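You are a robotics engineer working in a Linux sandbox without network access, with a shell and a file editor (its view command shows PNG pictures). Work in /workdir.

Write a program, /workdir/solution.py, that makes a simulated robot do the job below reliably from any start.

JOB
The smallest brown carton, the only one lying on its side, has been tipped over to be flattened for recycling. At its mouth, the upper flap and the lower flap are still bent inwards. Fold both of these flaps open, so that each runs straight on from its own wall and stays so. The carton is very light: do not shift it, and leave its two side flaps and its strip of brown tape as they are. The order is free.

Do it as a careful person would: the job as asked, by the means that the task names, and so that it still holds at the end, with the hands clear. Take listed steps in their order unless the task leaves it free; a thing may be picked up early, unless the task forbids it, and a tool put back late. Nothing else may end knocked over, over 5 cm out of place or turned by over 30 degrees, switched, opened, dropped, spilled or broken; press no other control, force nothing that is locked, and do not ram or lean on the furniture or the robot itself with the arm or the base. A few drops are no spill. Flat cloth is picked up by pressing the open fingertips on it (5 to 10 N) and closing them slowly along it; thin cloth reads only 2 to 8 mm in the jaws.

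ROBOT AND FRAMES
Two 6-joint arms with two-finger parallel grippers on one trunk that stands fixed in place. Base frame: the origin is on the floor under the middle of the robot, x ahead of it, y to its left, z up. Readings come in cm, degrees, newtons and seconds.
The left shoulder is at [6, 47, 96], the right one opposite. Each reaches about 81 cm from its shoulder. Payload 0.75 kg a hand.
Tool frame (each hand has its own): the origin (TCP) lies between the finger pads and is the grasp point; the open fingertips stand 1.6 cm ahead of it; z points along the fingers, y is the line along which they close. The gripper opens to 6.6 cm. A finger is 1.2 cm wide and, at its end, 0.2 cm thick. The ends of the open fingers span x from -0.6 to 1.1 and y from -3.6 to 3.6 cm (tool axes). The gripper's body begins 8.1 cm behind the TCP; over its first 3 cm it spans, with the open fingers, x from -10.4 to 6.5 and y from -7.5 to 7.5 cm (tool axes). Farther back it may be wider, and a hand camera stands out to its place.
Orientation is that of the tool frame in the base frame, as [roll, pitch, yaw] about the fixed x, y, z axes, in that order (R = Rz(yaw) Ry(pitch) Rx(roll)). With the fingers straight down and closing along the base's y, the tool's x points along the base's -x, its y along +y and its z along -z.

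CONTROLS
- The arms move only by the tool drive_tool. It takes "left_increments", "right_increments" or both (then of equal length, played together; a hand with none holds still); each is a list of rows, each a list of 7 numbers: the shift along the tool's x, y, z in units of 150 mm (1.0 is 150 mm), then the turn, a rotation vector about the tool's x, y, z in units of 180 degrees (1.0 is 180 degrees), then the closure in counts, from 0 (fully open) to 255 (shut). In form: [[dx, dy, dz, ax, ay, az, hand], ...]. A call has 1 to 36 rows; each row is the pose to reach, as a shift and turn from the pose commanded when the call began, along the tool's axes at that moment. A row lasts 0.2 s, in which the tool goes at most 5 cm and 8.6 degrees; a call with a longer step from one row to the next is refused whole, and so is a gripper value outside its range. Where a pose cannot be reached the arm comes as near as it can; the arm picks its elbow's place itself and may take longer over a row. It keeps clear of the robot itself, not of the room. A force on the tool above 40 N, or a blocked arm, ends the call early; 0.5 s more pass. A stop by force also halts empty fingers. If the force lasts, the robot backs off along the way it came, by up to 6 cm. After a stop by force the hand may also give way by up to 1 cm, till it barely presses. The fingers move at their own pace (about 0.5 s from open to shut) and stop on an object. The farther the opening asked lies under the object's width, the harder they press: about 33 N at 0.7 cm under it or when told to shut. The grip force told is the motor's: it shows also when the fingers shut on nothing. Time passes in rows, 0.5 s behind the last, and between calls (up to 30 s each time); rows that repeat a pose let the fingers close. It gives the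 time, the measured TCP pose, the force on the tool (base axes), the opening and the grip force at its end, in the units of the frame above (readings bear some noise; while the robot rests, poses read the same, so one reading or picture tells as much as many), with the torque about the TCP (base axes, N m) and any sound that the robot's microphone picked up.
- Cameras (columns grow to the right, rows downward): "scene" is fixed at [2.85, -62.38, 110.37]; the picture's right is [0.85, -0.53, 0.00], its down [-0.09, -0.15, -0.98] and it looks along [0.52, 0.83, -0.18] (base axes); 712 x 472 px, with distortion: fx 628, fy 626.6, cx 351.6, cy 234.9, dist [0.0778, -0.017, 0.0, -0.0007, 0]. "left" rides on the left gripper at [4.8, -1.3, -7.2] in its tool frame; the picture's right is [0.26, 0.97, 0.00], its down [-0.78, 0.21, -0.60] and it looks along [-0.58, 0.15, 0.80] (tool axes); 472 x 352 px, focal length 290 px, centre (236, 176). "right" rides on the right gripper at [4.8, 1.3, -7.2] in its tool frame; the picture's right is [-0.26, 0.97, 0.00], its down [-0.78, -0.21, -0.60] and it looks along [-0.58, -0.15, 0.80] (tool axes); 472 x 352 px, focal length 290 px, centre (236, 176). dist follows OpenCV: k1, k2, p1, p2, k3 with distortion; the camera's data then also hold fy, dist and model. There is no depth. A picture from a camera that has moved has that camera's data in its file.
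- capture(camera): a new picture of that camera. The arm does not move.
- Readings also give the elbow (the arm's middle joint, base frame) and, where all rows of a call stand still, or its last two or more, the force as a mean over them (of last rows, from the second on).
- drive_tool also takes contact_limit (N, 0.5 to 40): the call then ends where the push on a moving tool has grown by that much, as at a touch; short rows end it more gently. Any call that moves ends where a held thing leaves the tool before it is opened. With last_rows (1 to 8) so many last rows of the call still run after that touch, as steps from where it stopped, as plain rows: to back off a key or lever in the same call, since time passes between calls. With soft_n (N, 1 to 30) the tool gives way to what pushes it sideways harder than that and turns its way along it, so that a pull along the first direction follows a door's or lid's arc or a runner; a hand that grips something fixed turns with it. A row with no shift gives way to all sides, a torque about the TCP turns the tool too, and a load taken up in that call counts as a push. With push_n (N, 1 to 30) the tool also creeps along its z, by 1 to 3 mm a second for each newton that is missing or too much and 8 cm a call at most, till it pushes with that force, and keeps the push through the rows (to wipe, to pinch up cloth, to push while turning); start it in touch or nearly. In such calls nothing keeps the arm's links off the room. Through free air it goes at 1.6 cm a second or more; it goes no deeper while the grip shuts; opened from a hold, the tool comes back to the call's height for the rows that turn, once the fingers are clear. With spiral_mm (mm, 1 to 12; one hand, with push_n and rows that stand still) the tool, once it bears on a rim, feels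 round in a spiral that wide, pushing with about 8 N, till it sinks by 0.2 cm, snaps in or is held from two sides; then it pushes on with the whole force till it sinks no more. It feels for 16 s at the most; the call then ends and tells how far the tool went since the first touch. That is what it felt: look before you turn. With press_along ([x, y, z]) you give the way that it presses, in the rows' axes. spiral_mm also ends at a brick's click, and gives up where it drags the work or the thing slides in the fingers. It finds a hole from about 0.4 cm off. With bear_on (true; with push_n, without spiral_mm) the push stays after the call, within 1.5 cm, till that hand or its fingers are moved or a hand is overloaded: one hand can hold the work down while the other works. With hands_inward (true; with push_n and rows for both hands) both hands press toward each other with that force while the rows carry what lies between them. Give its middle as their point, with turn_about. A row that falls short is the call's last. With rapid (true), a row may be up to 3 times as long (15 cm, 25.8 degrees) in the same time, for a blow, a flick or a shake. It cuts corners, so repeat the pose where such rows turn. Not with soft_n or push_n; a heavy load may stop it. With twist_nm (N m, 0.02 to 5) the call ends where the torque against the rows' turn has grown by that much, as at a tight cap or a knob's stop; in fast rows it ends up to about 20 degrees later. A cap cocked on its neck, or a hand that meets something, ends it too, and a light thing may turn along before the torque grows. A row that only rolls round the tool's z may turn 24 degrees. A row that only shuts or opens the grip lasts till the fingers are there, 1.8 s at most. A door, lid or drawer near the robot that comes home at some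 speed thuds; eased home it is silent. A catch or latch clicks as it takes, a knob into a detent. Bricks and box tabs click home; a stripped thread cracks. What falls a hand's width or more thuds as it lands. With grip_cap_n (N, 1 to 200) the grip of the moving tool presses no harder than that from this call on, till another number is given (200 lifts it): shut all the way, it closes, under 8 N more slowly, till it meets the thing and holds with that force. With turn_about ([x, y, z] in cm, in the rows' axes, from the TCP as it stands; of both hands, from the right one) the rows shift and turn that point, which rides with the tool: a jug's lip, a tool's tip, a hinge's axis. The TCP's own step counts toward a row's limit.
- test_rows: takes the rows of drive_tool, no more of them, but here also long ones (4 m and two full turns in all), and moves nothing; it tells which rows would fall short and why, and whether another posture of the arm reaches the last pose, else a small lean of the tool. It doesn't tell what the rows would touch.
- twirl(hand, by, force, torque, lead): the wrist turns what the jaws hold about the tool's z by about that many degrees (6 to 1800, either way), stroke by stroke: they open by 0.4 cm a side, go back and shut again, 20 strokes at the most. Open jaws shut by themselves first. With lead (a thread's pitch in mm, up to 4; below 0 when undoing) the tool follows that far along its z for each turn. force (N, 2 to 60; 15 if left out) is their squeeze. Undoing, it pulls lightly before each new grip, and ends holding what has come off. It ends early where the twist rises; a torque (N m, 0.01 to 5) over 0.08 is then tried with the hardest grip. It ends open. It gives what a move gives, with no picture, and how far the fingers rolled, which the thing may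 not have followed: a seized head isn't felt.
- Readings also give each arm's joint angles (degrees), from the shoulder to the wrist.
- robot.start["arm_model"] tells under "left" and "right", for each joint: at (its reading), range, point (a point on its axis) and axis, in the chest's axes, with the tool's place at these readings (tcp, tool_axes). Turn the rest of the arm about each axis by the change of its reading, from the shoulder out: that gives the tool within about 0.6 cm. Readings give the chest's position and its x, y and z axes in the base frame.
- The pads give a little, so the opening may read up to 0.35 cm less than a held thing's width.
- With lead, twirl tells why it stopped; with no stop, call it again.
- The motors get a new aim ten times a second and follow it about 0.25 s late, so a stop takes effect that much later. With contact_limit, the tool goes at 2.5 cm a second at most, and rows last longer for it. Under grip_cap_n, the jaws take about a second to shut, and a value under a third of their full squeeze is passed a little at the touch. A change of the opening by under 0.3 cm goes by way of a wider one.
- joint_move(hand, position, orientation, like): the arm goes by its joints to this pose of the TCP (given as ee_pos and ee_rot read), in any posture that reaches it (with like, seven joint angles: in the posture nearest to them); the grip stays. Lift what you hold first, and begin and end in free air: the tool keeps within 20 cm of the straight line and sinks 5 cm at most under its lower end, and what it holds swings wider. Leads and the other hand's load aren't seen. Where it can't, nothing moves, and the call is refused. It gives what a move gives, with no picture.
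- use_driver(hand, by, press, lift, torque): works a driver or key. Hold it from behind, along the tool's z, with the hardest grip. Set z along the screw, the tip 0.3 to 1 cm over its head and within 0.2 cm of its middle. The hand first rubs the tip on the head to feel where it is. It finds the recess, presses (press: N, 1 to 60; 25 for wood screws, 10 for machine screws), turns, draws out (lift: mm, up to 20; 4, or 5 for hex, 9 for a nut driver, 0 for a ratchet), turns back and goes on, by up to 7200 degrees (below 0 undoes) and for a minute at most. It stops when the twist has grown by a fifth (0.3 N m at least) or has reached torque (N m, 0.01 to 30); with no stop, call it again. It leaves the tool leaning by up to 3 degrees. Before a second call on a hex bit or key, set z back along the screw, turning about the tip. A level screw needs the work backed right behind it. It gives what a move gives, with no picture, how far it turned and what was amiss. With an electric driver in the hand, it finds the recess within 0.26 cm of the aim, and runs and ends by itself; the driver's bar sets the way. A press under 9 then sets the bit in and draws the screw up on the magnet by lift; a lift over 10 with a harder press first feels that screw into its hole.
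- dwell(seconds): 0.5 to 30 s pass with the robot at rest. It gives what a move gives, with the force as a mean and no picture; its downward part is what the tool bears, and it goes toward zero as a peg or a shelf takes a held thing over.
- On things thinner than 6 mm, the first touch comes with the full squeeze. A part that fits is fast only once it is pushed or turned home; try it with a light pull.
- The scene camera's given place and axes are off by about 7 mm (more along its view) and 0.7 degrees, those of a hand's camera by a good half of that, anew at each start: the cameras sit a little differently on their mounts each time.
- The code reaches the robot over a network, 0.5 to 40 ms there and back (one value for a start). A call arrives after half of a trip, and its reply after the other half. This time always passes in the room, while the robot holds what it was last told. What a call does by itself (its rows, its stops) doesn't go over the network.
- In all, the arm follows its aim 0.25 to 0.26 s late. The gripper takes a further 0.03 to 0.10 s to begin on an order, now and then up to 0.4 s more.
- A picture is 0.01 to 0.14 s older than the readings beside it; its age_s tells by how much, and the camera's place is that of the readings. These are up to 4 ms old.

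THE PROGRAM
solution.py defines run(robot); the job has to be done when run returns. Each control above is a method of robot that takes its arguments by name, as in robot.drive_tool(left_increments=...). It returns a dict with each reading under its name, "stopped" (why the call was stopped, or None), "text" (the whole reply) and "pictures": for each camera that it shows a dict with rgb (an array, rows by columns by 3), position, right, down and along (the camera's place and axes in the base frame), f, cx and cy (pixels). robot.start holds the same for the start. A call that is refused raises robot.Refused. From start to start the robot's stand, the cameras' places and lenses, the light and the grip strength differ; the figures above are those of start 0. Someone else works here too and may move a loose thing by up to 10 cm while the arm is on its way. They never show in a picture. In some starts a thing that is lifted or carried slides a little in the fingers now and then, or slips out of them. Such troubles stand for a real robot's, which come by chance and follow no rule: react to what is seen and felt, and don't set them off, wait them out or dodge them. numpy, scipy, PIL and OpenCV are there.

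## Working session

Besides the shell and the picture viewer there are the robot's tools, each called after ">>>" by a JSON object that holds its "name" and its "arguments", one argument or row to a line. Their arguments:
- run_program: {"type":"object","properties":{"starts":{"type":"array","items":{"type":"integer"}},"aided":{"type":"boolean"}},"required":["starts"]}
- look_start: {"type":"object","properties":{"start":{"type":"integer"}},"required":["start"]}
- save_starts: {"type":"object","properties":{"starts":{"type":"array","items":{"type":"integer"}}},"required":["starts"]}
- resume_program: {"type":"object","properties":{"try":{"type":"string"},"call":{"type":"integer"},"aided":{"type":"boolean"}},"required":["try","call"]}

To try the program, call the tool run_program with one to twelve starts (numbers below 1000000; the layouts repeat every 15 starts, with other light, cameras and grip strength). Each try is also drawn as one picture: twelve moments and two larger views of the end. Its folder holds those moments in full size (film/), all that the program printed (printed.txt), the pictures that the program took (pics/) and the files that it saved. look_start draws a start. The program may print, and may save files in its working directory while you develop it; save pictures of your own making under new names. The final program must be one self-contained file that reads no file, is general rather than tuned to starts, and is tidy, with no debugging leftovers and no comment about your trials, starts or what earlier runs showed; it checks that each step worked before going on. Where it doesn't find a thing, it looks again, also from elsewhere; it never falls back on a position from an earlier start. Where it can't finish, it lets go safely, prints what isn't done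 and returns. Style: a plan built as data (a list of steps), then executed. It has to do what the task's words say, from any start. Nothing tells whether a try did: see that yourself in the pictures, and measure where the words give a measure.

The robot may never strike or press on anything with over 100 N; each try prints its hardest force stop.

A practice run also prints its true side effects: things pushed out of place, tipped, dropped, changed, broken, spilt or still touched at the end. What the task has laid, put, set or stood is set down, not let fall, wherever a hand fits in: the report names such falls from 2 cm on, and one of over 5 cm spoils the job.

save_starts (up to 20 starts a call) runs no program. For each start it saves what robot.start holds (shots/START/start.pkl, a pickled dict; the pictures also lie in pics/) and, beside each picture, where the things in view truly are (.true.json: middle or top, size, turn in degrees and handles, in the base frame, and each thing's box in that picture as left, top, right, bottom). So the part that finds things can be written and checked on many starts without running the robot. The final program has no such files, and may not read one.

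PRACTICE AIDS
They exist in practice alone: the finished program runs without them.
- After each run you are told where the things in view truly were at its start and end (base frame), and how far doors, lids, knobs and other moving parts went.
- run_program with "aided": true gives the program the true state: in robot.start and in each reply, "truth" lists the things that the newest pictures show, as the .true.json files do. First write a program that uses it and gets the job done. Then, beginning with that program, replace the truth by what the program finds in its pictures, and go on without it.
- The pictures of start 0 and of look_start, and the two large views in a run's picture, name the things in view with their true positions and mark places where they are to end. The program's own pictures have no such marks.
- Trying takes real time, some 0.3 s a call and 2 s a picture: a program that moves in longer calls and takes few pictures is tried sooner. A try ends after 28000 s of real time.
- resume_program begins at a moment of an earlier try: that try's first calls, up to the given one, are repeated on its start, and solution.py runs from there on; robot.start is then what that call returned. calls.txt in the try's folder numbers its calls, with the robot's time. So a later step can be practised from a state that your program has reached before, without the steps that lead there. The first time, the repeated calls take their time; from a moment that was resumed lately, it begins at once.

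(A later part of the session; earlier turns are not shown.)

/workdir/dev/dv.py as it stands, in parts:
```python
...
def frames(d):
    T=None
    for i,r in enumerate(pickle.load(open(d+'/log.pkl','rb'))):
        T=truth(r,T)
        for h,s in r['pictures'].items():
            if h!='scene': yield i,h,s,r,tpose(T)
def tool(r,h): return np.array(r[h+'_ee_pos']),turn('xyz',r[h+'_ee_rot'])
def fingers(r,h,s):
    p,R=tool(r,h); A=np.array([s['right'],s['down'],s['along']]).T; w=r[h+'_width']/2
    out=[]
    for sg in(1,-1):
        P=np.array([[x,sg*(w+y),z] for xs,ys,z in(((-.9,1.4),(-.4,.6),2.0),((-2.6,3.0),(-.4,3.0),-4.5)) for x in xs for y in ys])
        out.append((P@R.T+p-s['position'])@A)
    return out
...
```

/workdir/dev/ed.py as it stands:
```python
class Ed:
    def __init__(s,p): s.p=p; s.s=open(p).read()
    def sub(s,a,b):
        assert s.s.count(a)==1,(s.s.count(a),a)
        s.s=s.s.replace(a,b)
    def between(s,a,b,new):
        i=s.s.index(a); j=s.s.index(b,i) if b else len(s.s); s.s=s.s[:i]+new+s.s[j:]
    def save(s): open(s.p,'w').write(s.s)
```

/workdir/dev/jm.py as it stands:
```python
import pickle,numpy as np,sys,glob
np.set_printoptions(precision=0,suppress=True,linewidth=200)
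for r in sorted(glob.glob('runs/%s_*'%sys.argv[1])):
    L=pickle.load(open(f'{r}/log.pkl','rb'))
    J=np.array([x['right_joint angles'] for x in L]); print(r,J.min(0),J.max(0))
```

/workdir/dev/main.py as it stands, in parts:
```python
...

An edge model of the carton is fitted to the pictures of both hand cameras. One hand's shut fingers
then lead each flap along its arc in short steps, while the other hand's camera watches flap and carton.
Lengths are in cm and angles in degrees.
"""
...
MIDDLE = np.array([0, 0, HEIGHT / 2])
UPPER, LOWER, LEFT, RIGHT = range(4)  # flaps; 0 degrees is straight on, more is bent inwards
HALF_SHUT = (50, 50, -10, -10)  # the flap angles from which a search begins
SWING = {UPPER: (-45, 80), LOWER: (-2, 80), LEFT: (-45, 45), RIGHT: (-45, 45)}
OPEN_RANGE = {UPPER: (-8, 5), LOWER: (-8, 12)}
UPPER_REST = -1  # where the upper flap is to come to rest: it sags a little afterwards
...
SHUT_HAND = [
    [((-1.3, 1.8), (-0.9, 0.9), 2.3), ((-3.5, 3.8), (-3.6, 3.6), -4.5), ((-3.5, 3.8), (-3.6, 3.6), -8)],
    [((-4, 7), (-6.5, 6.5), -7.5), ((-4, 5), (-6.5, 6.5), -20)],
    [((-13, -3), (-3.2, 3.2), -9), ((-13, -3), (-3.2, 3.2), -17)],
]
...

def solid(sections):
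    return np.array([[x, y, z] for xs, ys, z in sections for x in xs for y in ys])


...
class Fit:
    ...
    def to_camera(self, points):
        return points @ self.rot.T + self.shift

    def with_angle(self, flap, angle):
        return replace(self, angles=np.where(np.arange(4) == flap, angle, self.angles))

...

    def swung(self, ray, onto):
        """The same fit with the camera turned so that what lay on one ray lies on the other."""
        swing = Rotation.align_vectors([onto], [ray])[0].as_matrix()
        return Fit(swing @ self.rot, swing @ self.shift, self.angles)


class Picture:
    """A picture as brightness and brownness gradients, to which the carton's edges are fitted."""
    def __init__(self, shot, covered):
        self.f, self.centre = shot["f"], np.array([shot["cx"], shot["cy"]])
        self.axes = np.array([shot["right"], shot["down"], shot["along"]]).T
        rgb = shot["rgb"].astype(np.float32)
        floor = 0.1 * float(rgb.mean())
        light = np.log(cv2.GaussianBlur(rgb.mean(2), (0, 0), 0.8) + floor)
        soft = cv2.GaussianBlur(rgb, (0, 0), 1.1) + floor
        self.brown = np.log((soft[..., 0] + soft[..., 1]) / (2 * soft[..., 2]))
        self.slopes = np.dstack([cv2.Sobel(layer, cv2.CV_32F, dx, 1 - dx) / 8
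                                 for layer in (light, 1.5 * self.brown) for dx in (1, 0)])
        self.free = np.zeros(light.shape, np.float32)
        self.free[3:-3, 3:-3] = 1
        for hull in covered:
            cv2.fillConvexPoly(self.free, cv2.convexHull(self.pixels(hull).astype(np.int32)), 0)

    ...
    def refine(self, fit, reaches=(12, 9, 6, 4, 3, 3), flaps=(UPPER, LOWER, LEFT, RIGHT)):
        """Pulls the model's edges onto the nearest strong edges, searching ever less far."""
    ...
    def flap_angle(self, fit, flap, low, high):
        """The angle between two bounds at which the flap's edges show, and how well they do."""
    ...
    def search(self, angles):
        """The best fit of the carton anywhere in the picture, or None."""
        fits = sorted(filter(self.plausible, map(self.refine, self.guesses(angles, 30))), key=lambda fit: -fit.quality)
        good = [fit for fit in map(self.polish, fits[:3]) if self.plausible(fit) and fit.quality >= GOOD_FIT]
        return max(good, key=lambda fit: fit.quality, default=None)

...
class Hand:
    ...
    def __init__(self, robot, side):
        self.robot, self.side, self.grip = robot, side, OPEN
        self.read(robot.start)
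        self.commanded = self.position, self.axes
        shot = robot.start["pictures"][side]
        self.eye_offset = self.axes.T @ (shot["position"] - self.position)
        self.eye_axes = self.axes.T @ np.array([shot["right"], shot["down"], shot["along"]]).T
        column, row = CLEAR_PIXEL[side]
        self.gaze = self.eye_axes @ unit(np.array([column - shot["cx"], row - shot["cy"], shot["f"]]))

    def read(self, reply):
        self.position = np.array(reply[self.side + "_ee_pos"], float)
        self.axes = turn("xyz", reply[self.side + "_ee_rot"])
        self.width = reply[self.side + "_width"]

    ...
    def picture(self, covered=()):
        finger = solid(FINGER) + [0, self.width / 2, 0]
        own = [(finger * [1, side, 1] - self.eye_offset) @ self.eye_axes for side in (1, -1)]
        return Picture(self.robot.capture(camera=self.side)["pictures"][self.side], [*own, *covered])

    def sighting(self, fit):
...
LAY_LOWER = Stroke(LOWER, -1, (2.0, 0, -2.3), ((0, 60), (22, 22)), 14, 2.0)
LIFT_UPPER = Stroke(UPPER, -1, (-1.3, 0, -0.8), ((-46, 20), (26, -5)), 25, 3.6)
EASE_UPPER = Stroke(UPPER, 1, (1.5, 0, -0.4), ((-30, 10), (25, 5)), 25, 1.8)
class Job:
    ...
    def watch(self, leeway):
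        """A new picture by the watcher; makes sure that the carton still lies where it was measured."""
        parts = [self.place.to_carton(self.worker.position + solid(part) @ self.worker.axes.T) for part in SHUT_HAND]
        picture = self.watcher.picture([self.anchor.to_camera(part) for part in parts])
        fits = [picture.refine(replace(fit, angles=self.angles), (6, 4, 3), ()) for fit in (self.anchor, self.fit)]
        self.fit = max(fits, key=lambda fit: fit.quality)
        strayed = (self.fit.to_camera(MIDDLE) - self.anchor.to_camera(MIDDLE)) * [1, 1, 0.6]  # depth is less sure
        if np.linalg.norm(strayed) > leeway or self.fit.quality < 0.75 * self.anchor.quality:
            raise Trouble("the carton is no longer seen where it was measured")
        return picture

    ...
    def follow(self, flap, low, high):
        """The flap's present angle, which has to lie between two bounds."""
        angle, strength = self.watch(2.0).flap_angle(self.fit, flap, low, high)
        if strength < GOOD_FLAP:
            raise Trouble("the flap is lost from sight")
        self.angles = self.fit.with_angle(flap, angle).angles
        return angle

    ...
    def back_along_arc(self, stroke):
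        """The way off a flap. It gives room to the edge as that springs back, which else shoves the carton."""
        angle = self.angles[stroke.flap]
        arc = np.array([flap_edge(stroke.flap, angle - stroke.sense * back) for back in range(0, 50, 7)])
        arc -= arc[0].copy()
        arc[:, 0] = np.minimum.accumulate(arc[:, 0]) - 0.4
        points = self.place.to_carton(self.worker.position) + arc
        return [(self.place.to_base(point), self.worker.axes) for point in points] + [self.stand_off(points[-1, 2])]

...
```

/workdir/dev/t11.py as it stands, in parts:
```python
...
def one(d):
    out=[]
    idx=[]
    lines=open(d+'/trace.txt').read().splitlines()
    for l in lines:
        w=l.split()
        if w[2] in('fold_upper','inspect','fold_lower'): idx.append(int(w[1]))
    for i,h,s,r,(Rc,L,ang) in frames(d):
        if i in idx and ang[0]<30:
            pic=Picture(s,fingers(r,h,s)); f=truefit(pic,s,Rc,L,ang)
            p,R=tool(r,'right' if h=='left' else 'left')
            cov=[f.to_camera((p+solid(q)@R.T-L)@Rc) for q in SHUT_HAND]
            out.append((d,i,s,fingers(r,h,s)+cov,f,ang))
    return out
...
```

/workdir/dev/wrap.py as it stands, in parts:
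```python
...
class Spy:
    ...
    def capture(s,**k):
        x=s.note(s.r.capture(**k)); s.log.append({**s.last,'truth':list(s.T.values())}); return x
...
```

```bash
cd /workdir; cat > dev/t13.py <<'E'
from dv import *
from multiprocessing import Pool
def one(d):
    lines=[l.split() for l in open(d+'/trace.txt')]
    fol={int(w[1]):w[3] for w in lines if w[2]=='follow'}
    rest={int(w[1]) for w in lines if w[2] in('fold_upper',)}|{int(w[1])-1 for w in lines if w[2]=='inspect'}
    i0=max(int(w[1]) for w in lines if w[2]=='search'); out=[]
    for i,h,s,r,(Rc,L,ang) in frames(d):
        if i<i0: continue
        if i==i0:
            anchor=Picture(s,fingers(r,h,s)).search(HALF_SHUT); st=[[anchor,anchor.angles] for _ in range(3)]; continue
        p,R=tool(r,'right' if h=='left' else 'left')
        pic=Picture(s,fingers(r,h,s)+[anchor.to_camera((p+solid(q)@R.T-L)@Rc) for q in SHUT_HAND]); e=[]
        for k,S in enumerate(st):
            fl=[(),(UPPER,),()][k]
            S[0]=anchor if k==2 else max([pic.refine(replace(f,angles=S[1]),(6,4,3),fl) for f in (anchor,S[0])],key=lambda f:f.quality)
            if i in fol:
                f='UL'.index(fol[i]); b=SWING[f] if f or i in rest else (S[1][0]-25,S[1][0]+45)
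                a,q=pic.flap_angle(S[0],f,*b); S[1]=S[0].with_angle(f,a).angles
            e.append([S[1][0]-ang[0],np.linalg.norm((S[0].to_camera(MIDDLE)-anchor.to_camera(MIDDLE))*[1,1,.6])])
        if fol.get(i)=='U': out.append((i in rest,ang[0],*np.array(e).T.ravel()))
    return np.array(out)
D=sorted(glob.glob('runs/02[346]_*'))
R=Pool(8).map(one,D)
for d,x in zip(D,R):
    m=x[:,0]>0; print(d[5:],'rest',*['%.0f:%+.0f/%+.0f/%+.0f'%tuple(v[1:5]) for v in x[m]],'| track',abs(x[~m,2:5]).max(0).round(),x[~m,2:5].mean(0).round(),'stray',x[:,5:7].max(0))
E
python3 dev/t13.py
```

```text
023_start12 rest 8:+0/+2/+6 1:+2/+2/+7 13:-0/-0/+8 8:+1/-1/+6 -14:+0/+0/+7 0:-4/-1/+7 1:-4/-1/+6 | track [ 6.  4. 17.] [2. 1. 7.] stray [1.11 1.02]
023_start3 rest 9:+1/+1/+6 -3:+3/+2/+7 -2:+2/-1/+8 | track [5. 4. 9.] [2. 1. 5.] stray [0.98 1.1 ]
023_start7 rest 6:+2/+2/+5 0:+2/+2/+6 7:-4/+1/+5 | track [ 6.  4. 12.] [2. 1. 5.] stray [1.31 1.17]
024_start10 rest 10:+2/+0/+6 -3:+1/+2/+7 -3:+1/-1/+8 | track [ 4.  2. 12.] [2. 1. 5.] stray [0.83 0.9 ]
024_start12 rest 5:+2/+2/+6 0:+2/+1/+7 1:+1/-0/+8 | track [ 7.  3. 12.] [3. 1. 6.] stray [0.86 0.9 ]
024_start3 rest 10:+1/+1/+6 -2:+1/+1/+7 -1:+0/-1/+8 | track [6. 4. 8.] [2. 1. 5.] stray [1.02 1.1 ]
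024_start6 rest 8:+4/+2/+6 -2:+2/+2/+6 -1:+1/+1/+7 | track [5. 3. 8.] [2. 1. 5.] stray [0.89 0.87]
024_start7 rest 11:+1/+1/+4 -4:+4/+2/+6 -2:+2/+2/+7 | track [4. 4. 8.] [2. 1. 4.] stray [0.81 0.76]
024_start8 rest 8:+2/+2/+3 -3:+3/+2/+4 -2:+2/+2/+6 | track [ 5.  3. 10.] [2. 1. 3.] stray [0.61 0.57]
026_start11 rest 10:+2/+1/+3 8:+1/+1/+4 -13:+1/+2/+5 6:-0/+2/+6 7:+0/+2/+5 | track [ 4.  4. 12.] [2. 1. 5.] stray [0.77 0.71]
026_start14 rest 10:+2/+0/+2 -0:+0/+1/+3 1:-1/+1/+4 | track [4. 4. 6.] [2. 0. 3.] stray [0.65 0.54]
026_start17 rest 10:+1/+1/+3 7:+2/+1/+3 -8:+0/+0/+2 -8:-0/-0/+4 | track [4. 4. 9.] [2. 1. 3.] stray [0.56 0.56]
026_start3 rest 12:+1/+0/+6 -4:+2/+2/+8 -2:+0/-2/+8 | track [ 5.  4. 10.] [2. 1. 6.] stray [0.99 1.08]
026_start7 rest 10:+2/+1/+4 -4:+2/+2/+5 -3:+1/+2/+7 | track [ 4.  4. 10.] [2. 1. 4.] stray [0.86 0.74]
026_start8 rest 9:+2/+1/+2 7:+2/+1/+2 -16:+2/-1/+3 2:-4/+0/+4 3:-4/+0/+4 | track [8. 4. 7.] [3. 1. 3.] stray [0.74 0.61]
```

```bash
cd /workdir; for r in 026_start3 024_start12; do grep follow runs/$r/trace.txt | awk '{printf "%s:%s ", $1, $NF}' ; echo; done; python3 - <<'E'
import pickle,numpy as np
L=pickle.load(open('runs/026_start3/log.pkl','rb'))
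for x in L[3:14]+L[14::8]: print(x['time'],x['left_ee_pos'],x['left_ee_rot'],x['left_joint angles'])
E
```

```text
38.5:0.06 61.2:0.43 65.5:0.50 66.5:0.51 67.5:0.53 68.6:0.55 69.7:0.53 70.7:0.46 71.7:0.50 72.7:0.43 73.7:0.48 74.7:0.51 75.7:0.47 76.7:0.50 77.8:0.53 78.8:0.54 79.8:0.59 80.8:0.61 81.8:0.61 82.7:0.65 86.0:0.63 90.0:0.70 91.0:0.71 92.0:0.72 93.0:0.66 94.0:0.74 95.0:0.76 96.0:0.72 97.0:0.71 98.0:0.74 99.0:0.78 100.0:0.78 101.0:0.81 102.0:0.83 103.0:0.79 103.8:0.76 107.1:0.80 107.1:0.85 124.8:1.00 132.0:1.03 132.0:1.04 
39.1:0.06 60.1:0.43 64.3:0.50 65.2:0.52 66.2:0.53 67.2:0.54 68.1:0.56 69.1:0.55 70.0:0.44 71.0:0.25 71.9:0.30 72.9:0.35 73.8:0.33 74.8:0.35 75.8:0.42 76.7:0.46 77.7:0.50 78.6:0.55 79.6:0.54 80.5:0.49 81.3:0.50 84.5:0.60 87.9:0.63 89.0:0.64 90.0:0.66 90.9:0.68 91.9:0.69 92.8:0.70 93.8:0.64 94.8:0.64 95.7:0.72 96.7:0.73 97.6:0.80 98.6:0.76 99.3:0.72 100.1:0.71 103.3:0.73 103.3:0.76 119.6:0.89 126.7:0.92 126.7:0.92 
14.9 [31.85, 17.96, 96.79] [179.9, 16.4, 125.0] [47.3, -1.7, 0.0, 111.5, 2.5, 54.0, -8.9]
19.6 [37.7, 2.77, 104.96] [-179.8, 8.7, 149.8] [55.7, 37.1, 0.0, 36.7, -3.6, 98.2, 24.6]
24.9 [37.7, 2.71, 105.01] [-179.8, 8.8, 149.8] [55.7, 37.2, 0.0, 36.4, -3.6, 98.3, 24.7]
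27.1 [37.7, 2.7, 105.01] [-179.8, 8.8, 149.8] [55.7, 37.2, 0.0, 36.3, -3.6, 98.4, 24.7]
31.8 [32.09, 17.7, 96.22] [-179.7, 15.0, 128.9] [47.7, 0.1, 0.0, 110.4, 1.4, 54.6, -4.1]
34.4 [32.07, 17.74, 96.21] [-179.7, 15.0, 129.0] [47.7, 0.0, 0.0, 110.5, 1.4, 54.6, -4.1]
36.5 [32.04, 17.74, 96.2] [-179.7, 15.0, 129.0] [47.7, -0.1, 0.0, 110.6, 1.4, 54.6, -4.1]
38.5 [32.03, 17.76, 96.2] [-179.7, 15.0, 129.0] [47.7, -0.1, 0.0, 110.6, 1.4, 54.5, -4.1]
39.7 [32.03, 17.77, 96.21] [-179.7, 15.0, 129.0] [47.7, -0.1, 0.0, 110.6, 1.4, 54.5, -4.1]
42.7 [32.03, 17.78, 96.23] [-179.7, 15.1, 129.0] [47.7, -0.2, 0.0, 110.7, 1.5, 54.5, -4.1]
43.6 [32.03, 17.79, 96.24] [-179.7, 15.1, 129.0] [47.7, -0.2, 0.0, 110.7, 1.5, 54.5, -4.1]
44.6 [32.03, 17.79, 96.25] [-179.7, 15.1, 129.0] [47.7, -0.2, 0.0, 110.7, 1.5, 54.5, -4.1]
51.9 [32.05, 17.8, 96.3] [-179.7, 15.3, 129.1] [47.6, -0.4, 0.0, 110.8, 1.5, 54.4, -4.1]
61.2 [32.05, 17.83, 96.38] [-179.7, 15.4, 129.1] [47.6, -0.5, 0.0, 110.8, 1.5, 54.4, -4.1]
71.7 [32.05, 17.82, 96.48] [-179.7, 15.6, 129.1] [47.6, -0.6, 0.0, 110.8, 1.5, 54.4, -4.1]
79.8 [32.07, 17.81, 96.53] [-179.7, 15.6, 129.1] [47.6, -0.7, 0.0, 110.8, 1.5, 54.4, -4.1]
92.0 [32.06, 17.81, 96.59] [-179.7, 15.7, 129.1] [47.6, -0.8, 0.0, 110.8, 1.5, 54.4, -4.1]
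100.0 [32.06, 17.82, 96.65] [-179.7, 15.8, 129.1] [47.6, -0.9, 0.0, 110.8, 1.5, 54.4, -4.1]
111.2 [32.06, 17.82, 96.69] [-179.7, 15.9, 129.1] [47.6, -0.9, 0.0, 110.8, 1.5, 54.4, -4.1]
117.8 [32.06, 17.82, 96.71] [-179.7, 15.9, 129.1] [47.6, -1.0, 0.0, 110.8, 1.5, 54.4, -4.2]
```

```bash
cd /workdir; cat start0/pics/000_left.json | head -c 500; echo; python3 - <<'E'
import sys; sys.path.insert(0,'dev')
from ed import Ed
e=Ed('dev/main.py')
e.sub('''    def swung(self, ray, onto):''','''    def carried(self, old, new):
        """The same fit after the camera has gone from one pose (position, axes) to another."""
        return replace(self, rot=np.linalg.solve(new[1], old[1] @ self.rot),
                       shift=np.linalg.solve(new[1], old[1] @ self.shift + old[0] - new[0]))

    def swung(self, ray, onto):''')
e.sub('''def solid(sections):''','''def camera_pose(shot):
    return np.array(shot["position"], float), np.array([shot["right"], shot["down"], shot["along"]]).T


def solid(sections):''')
e.sub('''        self.axes = np.array([shot["right"], shot["down"], shot["along"]]).T
''','''        _, self.axes = camera_pose(shot)
''')
e.sub('''        self.eye_offset = self.axes.T @ (shot["position"] - self.position)
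        self.eye_axes = self.axes.T @ np.array([shot["right"], shot["down"], shot["along"]]).T
''','''        self.camera = camera_pose(shot)  # at its newest picture
        self.eye_offset, self.eye_axes = self.axes.T @ (self.camera[0] - self.position), self.axes.T @ self.camera[1]
''')
e.sub('''        return Picture(self.robot.capture(camera=self.side)["pictures"][self.side], [*own, *covered])
''','''        shot = self.robot.capture(camera=self.side)["pictures"][self.side]
        self.camera = camera_pose(shot)
        return Picture(shot, [*own, *covered])
''')
e.sub('''        picture = self.watcher.picture([self.anchor.to_camera(part) for part in parts])
        fits = [picture.refine(replace(fit, angles=self.angles), (6, 4, 3), ()) for fit in (self.anchor, self.fit)]
''','''        earlier = self.watcher.camera
        picture = self.watcher.picture([self.anchor.to_camera(part) for part in parts])
        self.anchor = self.anchor.carried(earlier, self.watcher.camera)  # the soft arm creeps even at rest
        fits = [picture.refine(replace(fit, angles=self.angles), (6, 4, 3), [UPPER]) for fit in (self.anchor, self.fit)]
''')
e.sub("(-1.3, 0, -0.8), ((-46","(-1.4, 0, -1.2), ((-46")
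e.sub("np.minimum.accumulate(arc[:, 0]) - 0.4","np.minimum.accumulate(arc[:, 0]) - 0.3")
e.sub("UPPER: (-8, 5), LOWER","UPPER: (-6, 4), LOWER")
e.sub("self.angles = self.fit.with_angle(flap, angle).angles","self.angles = np.where(np.arange(4) == flap, angle, self.angles)")
e.save()
E
cat dev/main.py dev/wrap.py > solution.py
```

```text
{"position": [29.46, 7.58, 109.77], "right": [-0.2554, 0.9668, 0.0119], "down": [0.7804, 0.1988, 0.5929], "along": [0.5709, 0.1607, -0.8051], "f": 289.8, "cx": 236.0, "cy": 176.0, "age_s": 0.04}
```

>>> {"name": "run_program", "arguments": {
  "starts": [8,11,17,12],
  "aided": true
}}

```text
start 8: the program ran to its end; ended at 139 s after 179 calls; force stops 0; side effects: none; picture: runs/027_start8/film.png
truly, at the start (base frame, cm): small carton top front flap middle [45.8, 0.4, 74.5], turned to 43.2 degrees (shut 90.0, open 0.0); small carton top back flap middle [46.3, 0.3, 89.1], turned to 56.5 degrees (shut 90.0, open 0.0); small carton top left flap middle [44.7, 8.0, 82.0], turned to -12.7 degrees (shut 90.0, open 0.0); small carton end panel middle [54.5, 0.2, 92.0], turned to 0.0 degrees (shut 0.0, open 88.0); small carton top right flap middle [44.5, -7.7, 82.0], turned to -19.6 degrees (shut 90.0, open 0.0); small carton far side panel middle [54.7, 7.1, 82.1], turned to -0.0 degrees (shut 0.0, open 88.0); small carton tape length middle [59.1, 0.1, 92.2], turned to 23.3 degrees (shut 0.0, open 165.0); small carton side panel middle [54.4, -6.7, 82.1], turned to -0.0 degrees (shut 0.0, open 88.0); small carton middle [54.6, 0.2, 72.2], turned -91.0 degrees
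truly, at the end (base frame, cm): small carton top front flap middle [45.0, 0.3, 72.5], turned to 6.7 degrees (shut 90.0, open 0.0); small carton top back flap middle [44.9, 0.3, 92.0], turned to -0.2 degrees (shut 90.0, open 0.0); small carton top right flap middle [44.7, -7.8, 82.0], turned to -19.6 degrees (shut 90.0, open 0.0); small carton top left flap middle [44.7, 7.9, 82.0], turned to -12.7 degrees (shut 90.0, open 0.0); small carton side panel middle [54.6, -6.7, 82.1], turned to 0.0 degrees (shut 0.0, open 88.0); small carton far side panel middle [54.7, 7.1, 82.1], turned to -0.0 degrees (shut 0.0, open 88.0); small carton end panel middle [54.6, 0.2, 92.0], turned to 0.0 degrees (shut 0.0, open 88.0); small carton tape middle [55.8, 0.2, 92.6], turned -90.0 degrees; small carton tape length middle [59.2, 0.1, 92.2], turned to 23.0 degrees (shut 0.0, open 165.0); small carton bottom back flap middle [61.0, 0.1, 88.6], turned to 89.8 degrees (shut 90.0, open 0.0); small carton bottom left flap middle [61.4, 3.6, 82.1], turned to 90.0 degrees (shut 90.0, open 0.0); small carton middle [54.7, 0.2, 72.2], turned -91.0 degrees
truly, parts that move: small carton top front flap turns from 90 (shut) to 0 (open) degrees: 43.2 at the start, 0.1 to 43.2 on the way, 6.7 at the end; small carton top back flap turns from 90 (shut) to 0 (open) degrees: 56.5 at the start, -32.2 to 56.7 on the way, -0.2 at the end; small carton top left flap turns from 90 (shut) to 0 (open) degrees: -12.7 at the start, -12.7 to -12.7 on the way, -12.7 at the end; small carton end panel turns from 0 (shut) to 88 (open) degrees: 0 at the start, 0 to 0 on the way, 0 at the end; small carton top right flap turns from 90 (shut) to 0 (open) degrees: -19.6 at the start, -19.6 to -19.6 on the way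, -19.6 at the end; small carton far side panel turns from 0 (shut) to 88 (open) degrees: -0 at the start, -0 to -0 on the way, -0 at the end; small carton tape length turns from 0 (shut) to 165 (open) degrees: 23.3 at the start, 23 to 23.3 on the way, 23 at the end; small carton side panel turns from 0 (shut) to 88 (open) degrees: -0 at the start, -0 to -0 on the way, 0 at the end
measure t 16.7 [ 0.06  0.22 -0.08] -0.6
gauge t 42.9 miss [ 0.95 -1.69 -0.14] [0.05, 0.04] [56.5 43.2] [0. 0. 0.]
fold_lower t 64.6 seen [55.  9.] true [ 56.7   6.7 -12.7 -19.6] shift [0. 0. 0.] tip 0.0
fold_upper t 90.8 seen [13.  9.] true [ 13.1   8.3 -12.7 -19.6] shift [ 0.1 -0.1  0. ] tip 0.2
fold_upper t 114.2 seen [0. 9.] true [ -1.4   9.1 -12.7 -19.6] shift [ 0.1 -0.1  0. ] tip 0.2
fold_lower t 131.8 seen [ 0. 10.] true [ -0.2   6.7 -12.7 -19.6] shift [ 0.1 -0.1  0. ] tip 0.1
inspect t 139.2 seen [-1. 10.] true [ -0.2   6.7 -12.7 -19.6] shift [ 0.1 -0.1  0. ] tip 0.1
Done: the upper flap is -1 and the lower flap 10 degrees off straight.

start 11: the program ran to its end; ended at 134 s after 177 calls; force stops 0; side effects: none; picture: runs/027_start11/film.png
truly, at the start (base frame, cm): small carton top front flap middle [45.8, 0.4, 74.5], turned to 43.2 degrees (shut 90.0, open 0.0); small carton top back flap middle [46.3, 0.3, 89.1], turned to 56.5 degrees (shut 90.0, open 0.0); small carton top right flap middle [44.5, -7.7, 82.0], turned to -19.6 degrees (shut 90.0, open 0.0); small carton top left flap middle [44.7, 8.0, 82.0], turned to -12.7 degrees (shut 90.0, open 0.0); small carton end panel middle [54.5, 0.2, 92.0], turned to 0.0 degrees (shut 0.0, open 88.0); small carton tape middle [55.7, 0.2, 92.6], turned -91.0 degrees; small carton side panel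 middle [54.4, -6.7, 82.1], turned to -0.0 degrees (shut 0.0, open 88.0); small carton tape length middle [59.1, 0.1, 92.2], turned to 23.3 degrees (shut 0.0, open 165.0); small carton far side panel middle [54.7, 7.1, 82.1], turned to -0.0 degrees (shut 0.0, open 88.0); small carton middle [54.6, 0.2, 72.2], turned -91.0 degrees; small carton bottom front flap middle [60.9, 0.1, 75.6], turned to 90.2 degrees (shut 90.0, open 0.0)
truly, at the end (base frame, cm): small carton top front flap middle [45.0, 0.1, 72.5], turned to 6.7 degrees (shut 90.0, open 0.0); small carton top back flap middle [44.9, 0.1, 92.1], turned to -2.6 degrees (shut 90.0, open 0.0); small carton top right flap middle [44.8, -8.0, 82.0], turned to -19.6 degrees (shut 90.0, open 0.0); small carton top left flap middle [44.6, 7.7, 82.0], turned to -12.7 degrees (shut 90.0, open 0.0); small carton side panel middle [54.6, -6.8, 82.1], turned to 0.0 degrees (shut 0.0, open 88.0); small carton far side panel middle [54.6, 7.0, 82.1], turned to -0.0 degrees (shut 0.0, open 88.0); small carton end panel middle [54.6, 0.1, 92.0], turned to 0.0 degrees (shut 0.0, open 88.0); small carton tape middle [55.8, 0.1, 92.6], turned -90.0 degrees; small carton tape length middle [59.2, 0.1, 92.2], turned to 23.1 degrees (shut 0.0, open 165.0); small carton bottom back flap middle [60.9, 0.1, 88.6], turned to 89.8 degrees (shut 90.0, open 0.0); small carton bottom left flap middle [61.3, 3.6, 82.1], turned to 90.0 degrees (shut 90.0, open 0.0); small carton middle [54.7, 0.1, 72.2], turned -90.0 degrees; small carton bottom front flap middle [61.0, 0.1, 75.6], turned to 90.2 degrees (shut 90.0, open 0.0)
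truly, parts that move: small carton top front flap turns from 90 (shut) to 0 (open) degrees: 43.2 at the start, 0.2 to 43.2 on the way, 6.7 at the end; small carton top back flap turns from 90 (shut) to 0 (open) degrees: 56.5 at the start, -34.4 to 56.6 on the way, -2.6 at the end; small carton top right flap turns from 90 (shut) to 0 (open) degrees: -19.6 at the start, -19.6 to -19.6 on the way, -19.6 at the end; small carton top left flap turns from 90 (shut) to 0 (open) degrees: -12.7 at the start, -12.7 to -12.7 on the way, -12.7 at the end; small carton end panel turns from 0 (shut) to 88 (open) degrees: 0 at the start, 0 to 0 on the way, 0 at the end; small carton side panel turns from 0 (shut) to 88 (open) degrees: -0 at the start, -0 to -0 on the way, 0 at the end; small carton tape length turns from 0 (shut) to 165 (open) degrees: 23.3 at the start, 23.1 to 23.3 on the way, 23.1 at the end; small carton far side panel turns from 0 (shut) to 88 (open) degrees: -0 at the start, -0 to -0 on the way, -0 at the end
measure t 16.5 [-0.22  0.1  -0.45] -1.1
gauge t 41.9 miss [-0.78  0.69  0.06] [0.04, 0.04] [56.5 43.2] [0. 0. 0.]
fold_lower t 63.3 seen [56.  8.] true [ 56.6   6.7 -12.7 -19.6] shift [0. 0. 0.] tip 0.0
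fold_upper t 88.5 seen [13.  8.] true [ 12.4   8.4 -12.7 -19.6] shift [ 0.  -0.1  0. ] tip 0.4
fold_upper t 109.9 seen [-3.  8.] true [ -3.7   9.4 -12.7 -19.6] shift [ 0.1 -0.2  0. ] tip 0.3
fold_lower t 127.0 seen [-3.  9.] true [ -2.6   6.7 -12.7 -19.6] shift [ 0.1 -0.2  0. ] tip 0.2
inspect t 134.1 seen [-4.  9.] true [ -2.6   6.7 -12.7 -19.6] shift [ 0.1 -0.2  0. ] tip 0.2
Done: the upper flap is -4 and the lower flap 9 degrees off straight.

start 17: the program ran to its end; ended at 137 s after 179 calls; force stops 0; side effects: none; picture: runs/027_start17/film.png
truly, at the start (base frame, cm): small carton top front flap middle [45.8, 0.3, 74.5], turned to 43.2 degrees (shut 90.0, open 0.0); small carton top back flap middle [46.3, 0.3, 89.1], turned to 56.5 degrees (shut 90.0, open 0.0); small carton top left flap middle [44.7, 8.0, 82.0], turned to -12.7 degrees (shut 90.0, open 0.0); small carton top right flap middle [44.5, -7.7, 82.0], turned to -19.6 degrees (shut 90.0, open 0.0); small carton end panel middle [54.5, 0.2, 92.0], turned to 0.0 degrees (shut 0.0, open 88.0); small carton tape middle [55.7, 0.2, 92.6], turned -91.0 degrees; small carton far side panel middle [54.7, 7.1, 82.1], turned to -0.0 degrees (shut 0.0, open 88.0); small carton tape length middle [59.1, 0.1, 92.2], turned to 23.3 degrees (shut 0.0, open 165.0); small carton side panel middle [54.4, -6.7, 82.1], turned to -0.0 degrees (shut 0.0, open 88.0); small carton middle [54.6, 0.2, 72.2], turned -91.0 degrees; small carton bottom front flap middle [60.9, 0.1, 75.6], turned to 90.2 degrees (shut 90.0, open 0.0)
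truly, at the end (base frame, cm): small carton top front flap middle [45.0, 0.2, 72.5], turned to 6.7 degrees (shut 90.0, open 0.0); small carton top back flap middle [44.9, 0.2, 92.0], turned to -1.3 degrees (shut 90.0, open 0.0); small carton top right flap middle [44.8, -7.9, 82.0], turned to -19.6 degrees (shut 90.0, open 0.0); small carton top left flap middle [44.7, 7.8, 82.0], turned to -12.7 degrees (shut 90.0, open 0.0); small carton side panel middle [54.6, -6.8, 82.1], turned to 0.0 degrees (shut 0.0, open 88.0); small carton far side panel middle [54.7, 7.0, 82.1], turned to -0.0 degrees (shut 0.0, open 88.0); small carton end panel middle [54.6, 0.1, 92.0], turned to 0.0 degrees (shut 0.0, open 88.0); small carton tape middle [55.9, 0.1, 92.6], turned -90.0 degrees; small carton tape length middle [59.2, 0.1, 92.2], turned to 23.1 degrees (shut 0.0, open 165.0); small carton bottom back flap middle [61.0, 0.1, 88.6], turned to 89.8 degrees (shut 90.0, open 0.0); small carton bottom left flap middle [61.4, 3.6, 82.1], turned to 90.0 degrees (shut 90.0, open 0.0); small carton middle [54.7, 0.1, 72.2], turned -90.0 degrees; small carton bottom front flap middle [61.0, 0.1, 75.6], turned to 90.2 degrees (shut 90.0, open 0.0)
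truly, parts that move: small carton top front flap turns from 90 (shut) to 0 (open) degrees: 43.2 at the start, 0.2 to 43.2 on the way, 6.7 at the end; small carton top back flap turns from 90 (shut) to 0 (open) degrees: 56.5 at the start, -33.6 to 56.6 on the way, -1.3 at the end; small carton top left flap turns from 90 (shut) to 0 (open) degrees: -12.7 at the start, -12.7 to -12.7 on the way, -12.7 at the end; small carton top right flap turns from 90 (shut) to 0 (open) degrees: -19.6 at the start, -19.6 to -19.6 on the way, -19.6 at the end; small carton end panel turns from 0 (shut) to 88 (open) degrees: 0 at the start, 0 to 0 on the way, 0 at the end; small carton far side panel turns from 0 (shut) to 88 (open) degrees: -0 at the start, -0 to -0 on the way, -0 at the end; small carton tape length turns from 0 (shut) to 165 (open) degrees: 23.3 at the start, 23.1 to 23.3 on the way, 23.1 at the end; small carton side panel turns from 0 (shut) to 88 (open) degrees: -0 at the start, -0 to -0 on the way, 0 at the end
measure t 16.9 [-0.44 -1.08 -0.38] -3.0
gauge t 42.5 miss [-1.    0.04  0.34] [0.05, 0.03] [56.5 43.2] [0. 0. 0.]
fold_lower t 64.1 seen [55.  9.] true [ 56.6   6.7 -12.7 -19.6] shift [0. 0. 0.] tip 0.0
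fold_upper t 91.0 seen [12.  9.] true [ 12.    8.2 -12.7 -19.6] shift [ 0.1 -0.1  0. ] tip 0.6
fold_upper t 112.6 seen [-2.  9.] true [ -2.5   9.1 -12.7 -19.6] shift [ 0.1 -0.1  0. ] tip 0.2
fold_lower t 129.9 seen [-2.  9.] true [ -1.3   6.7 -12.7 -19.6] shift [ 0.1 -0.2  0. ] tip 0.2
inspect t 137.1 seen [-3.  9.] true [ -1.3   6.7 -12.7 -19.6] shift [ 0.1 -0.2  0. ] tip 0.2
Done: the upper flap is -3 and the lower flap 9 degrees off straight.

start 12: the program ran to its end; ended at 133 s after 177 calls; force stops 0; side effects: none; picture: runs/027_start12/film.png
truly, at the start (base frame, cm): small carton top front flap middle [45.8, -4.7, 74.5], turned to 43.2 degrees (shut 90.0, open 0.0); small carton top back flap middle [46.3, -4.7, 89.1], turned to 56.5 degrees (shut 90.0, open 0.0); small carton top left flap middle [44.7, 3.0, 82.0], turned to -12.7 degrees (shut 90.0, open 0.0); small carton end panel middle [54.5, -4.8, 92.0], turned to 0.0 degrees (shut 0.0, open 88.0); small carton tape middle [55.7, -4.8, 92.6], turned -91.0 degrees; small carton top right flap middle [44.5, -12.7, 82.0], turned to -19.6 degrees (shut 90.0, open 0.0); small carton tape length middle [59.1, -4.9, 92.2], turned to 23.3 degrees (shut 0.0, open 165.0); small carton far side panel middle [54.7, 2.1, 82.1], turned to -0.0 degrees (shut 0.0, open 88.0); small carton side panel middle [54.4, -11.7, 82.1], turned to -0.0 degrees (shut 0.0, open 88.0); small carton middle [54.6, -4.8, 72.2], turned -91.0 degrees; small carton bottom front flap middle [60.9, -4.9, 75.6], turned to 90.2 degrees (shut 90.0, open 0.0)
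truly, at the end (base frame, cm): small carton top front flap middle [45.0, -4.6, 72.5], turned to 6.7 degrees (shut 90.0, open 0.0); small carton top back flap middle [44.9, -4.6, 91.9], turned to 1.1 degrees (shut 90.0, open 0.0); small carton top right flap middle [44.6, -12.6, 82.0], turned to -19.6 degrees (shut 90.0, open 0.0); small carton top left flap middle [44.8, 3.1, 82.0], turned to -12.7 degrees (shut 90.0, open 0.0); small carton side panel middle [54.5, -11.7, 82.1], turned to 0.0 degrees (shut 0.0, open 88.0); small carton end panel middle [54.6, -4.8, 92.0], turned to 0.0 degrees (shut 0.0, open 88.0); small carton tape middle [55.8, -4.8, 92.6], turned -91.0 degrees; small carton far side panel middle [54.8, 2.1, 82.1], turned to -0.0 degrees (shut 0.0, open 88.0); small carton tape length middle [59.2, -4.9, 92.2], turned to 23.1 degrees (shut 0.0, open 165.0); small carton bottom back flap middle [61.0, -4.9, 88.6], turned to 89.8 degrees (shut 90.0, open 0.0); small carton bottom right flap middle [61.2, -8.4, 82.1], turned to 90.0 degrees (shut 90.0, open 0.0); small carton bottom left flap middle [61.4, -1.4, 82.1], turned to 90.0 degrees (shut 90.0, open 0.0); small carton middle [54.7, -4.8, 72.2], turned -91.0 degrees
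truly, parts that move: small carton top front flap turns from 90 (shut) to 0 (open) degrees: 43.2 at the start, -0 to 43.2 on the way, 6.7 at the end; small carton top back flap turns from 90 (shut) to 0 (open) degrees: 56.5 at the start, -32.2 to 56.6 on the way, 1.1 at the end; small carton top left flap turns from 90 (shut) to 0 (open) degrees: -12.7 at the start, -12.7 to -12.7 on the way, -12.7 at the end; small carton end panel turns from 0 (shut) to 88 (open) degrees: 0 at the start, 0 to 0 on the way, 0 at the end; small carton top right flap turns from 90 (shut) to 0 (open) degrees: -19.6 at the start, -19.6 to -19.6 on the way, -19.6 at the end; small carton tape length turns from 0 (shut) to 165 (open) degrees: 23.3 at the start, 23.1 to 23.3 on the way, 23.1 at the end; small carton far side panel turns from 0 (shut) to 88 (open) degrees: -0 at the start, -0 to -0 on the way, -0 at the end; small carton side panel turns from 0 (shut) to 88 (open) degrees: -0 at the start, -0 to -0 on the way, 0 at the end
measure t 16.4 [ 0.1   0.05 -0.73] 1.2
gauge t 42.0 miss [-1.64 -0.68 -2.09] [0.08, 0.1] [56.5 43.2] [0. 0. 0.]
fold_lower t 63.7 seen [56.  8.] true [ 56.6   6.7 -12.7 -19.6] shift [0. 0. 0.] tip 0.0
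fold_upper t 88.2 seen [14.  8.] true [ 13.8   8.3 -12.7 -19.6] shift [0.1 0.  0. ] tip 0.4
fold_upper t 108.3 seen [0. 8.] true [ -1.2   9.  -12.7 -19.6] shift [0.1 0.1 0. ] tip 0.2
fold_lower t 125.4 seen [0. 9.] true [  1.1   6.7 -12.7 -19.6] shift [0.1 0.1 0. ] tip 0.1
inspect t 132.5 seen [1. 9.] true [  1.1   6.7 -12.7 -19.6] shift [0.1 0.1 0. ] tip 0.1
Done: the upper flap is 1 and the lower flap 9 degrees off straight.
```

```bash
cd /workdir; python3 dev/jm.py 027; for r in runs/027_*; do grep follow $r/trace.txt | awk 'NR%3==0{printf "%s ", $NF}' ; echo; done
```

```text
runs/027_start11 [  48.  -11.    0.   71. -116.   52.    1.] [ 74.  66.   0. 124.  -0.  77. 142.]
runs/027_start12 [  43.  -18.    0.   82. -118.   51.   -8.] [ 73.  60.   0. 130.   3.  77. 146.]
runs/027_start17 [  48.  -11.    0.   71. -115.   52.    2.] [ 75.  66.   0. 123.  -0.  78. 142.]
runs/027_start8 [  48.  -11.    0.   70. -118.   50.    1.] [ 75.  66.   0. 122.  -0.  74. 142.]
0.02 0.06 0.10 0.25 0.19 0.20 0.24 0.23 0.23 0.21 0.38 0.34 0.25 
0.04 0.06 0.28 0.18 0.15 0.06 0.14 0.13 0.13 0.13 0.09 0.06 0.18 
0.06 0.08 0.05 0.42 0.20 0.23 0.12 0.10 0.15 0.18 0.14 0.16 0.21 0.21 
0.11 0.08 0.08 0.14 0.13 0.09 0.12 0.11 0.11 0.13 0.12 0.06 0.05 0.13 
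```

```bash
cd /workdir; python3 - <<'E'
import sys; sys.path.insert(0,'dev')
from ed import Ed
e=Ed('dev/main.py')
e.sub('''An edge model of the carton is fitted to the pictures of both hand cameras. One hand's shut fingers
then lead each flap along its arc in short steps, while the other hand's camera watches flap and carton.
Lengths''','''An edge model of the carton is fitted to the pictures of both hand cameras. The shut fingers of one hand (the
worker) then lead each flap along its arc in short steps: the lower one down onto the bench, the upper one so far
past straight that it springs back to straight. The camera of the other hand (the watcher) follows flap and carton.
Lengths''')
e.save()
E
cp dev/main.py dev/main_v5.py; cp dev/main.py solution.py; awk 'length>120{print FILENAME": "FNR}' solution.py; python3 -m pyflakes solution.py 2>&1 | head; python3 - <<'E'
import re,ast
s=open('/workdir/solution.py').read(); t=ast.parse(s)
names={n.name for n in ast.walk(t) if isinstance(n,(ast.FunctionDef,ast.ClassDef))}|{n.id for n in ast.walk(t) if isinstance(n,ast.Name)}|{n.attr for n in ast.walk(t) if isinstance(n,ast.Attribute) and isinstance(n.ctx,ast.Store)}
print([n for n in names if len(re.findall(r'\b%s\b'%n,s))<2])
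E
grep -n "\.angles" solution.py | grep -i "sight"; grep -n "open(\|truth" solution.py
```

```text
python3.13: No module named pyflakes
['filter', 'sorted', 'Exception', 'bool', 'str']
535:    def is_open(self, flap):
757:    Step("fold the lower flap open", Job.fold_lower, lambda job: job.is_open(LOWER), 4),
758:    Step("fold the upper flap open", Job.fold_upper, lambda job: job.is_open(UPPER), 7),
```

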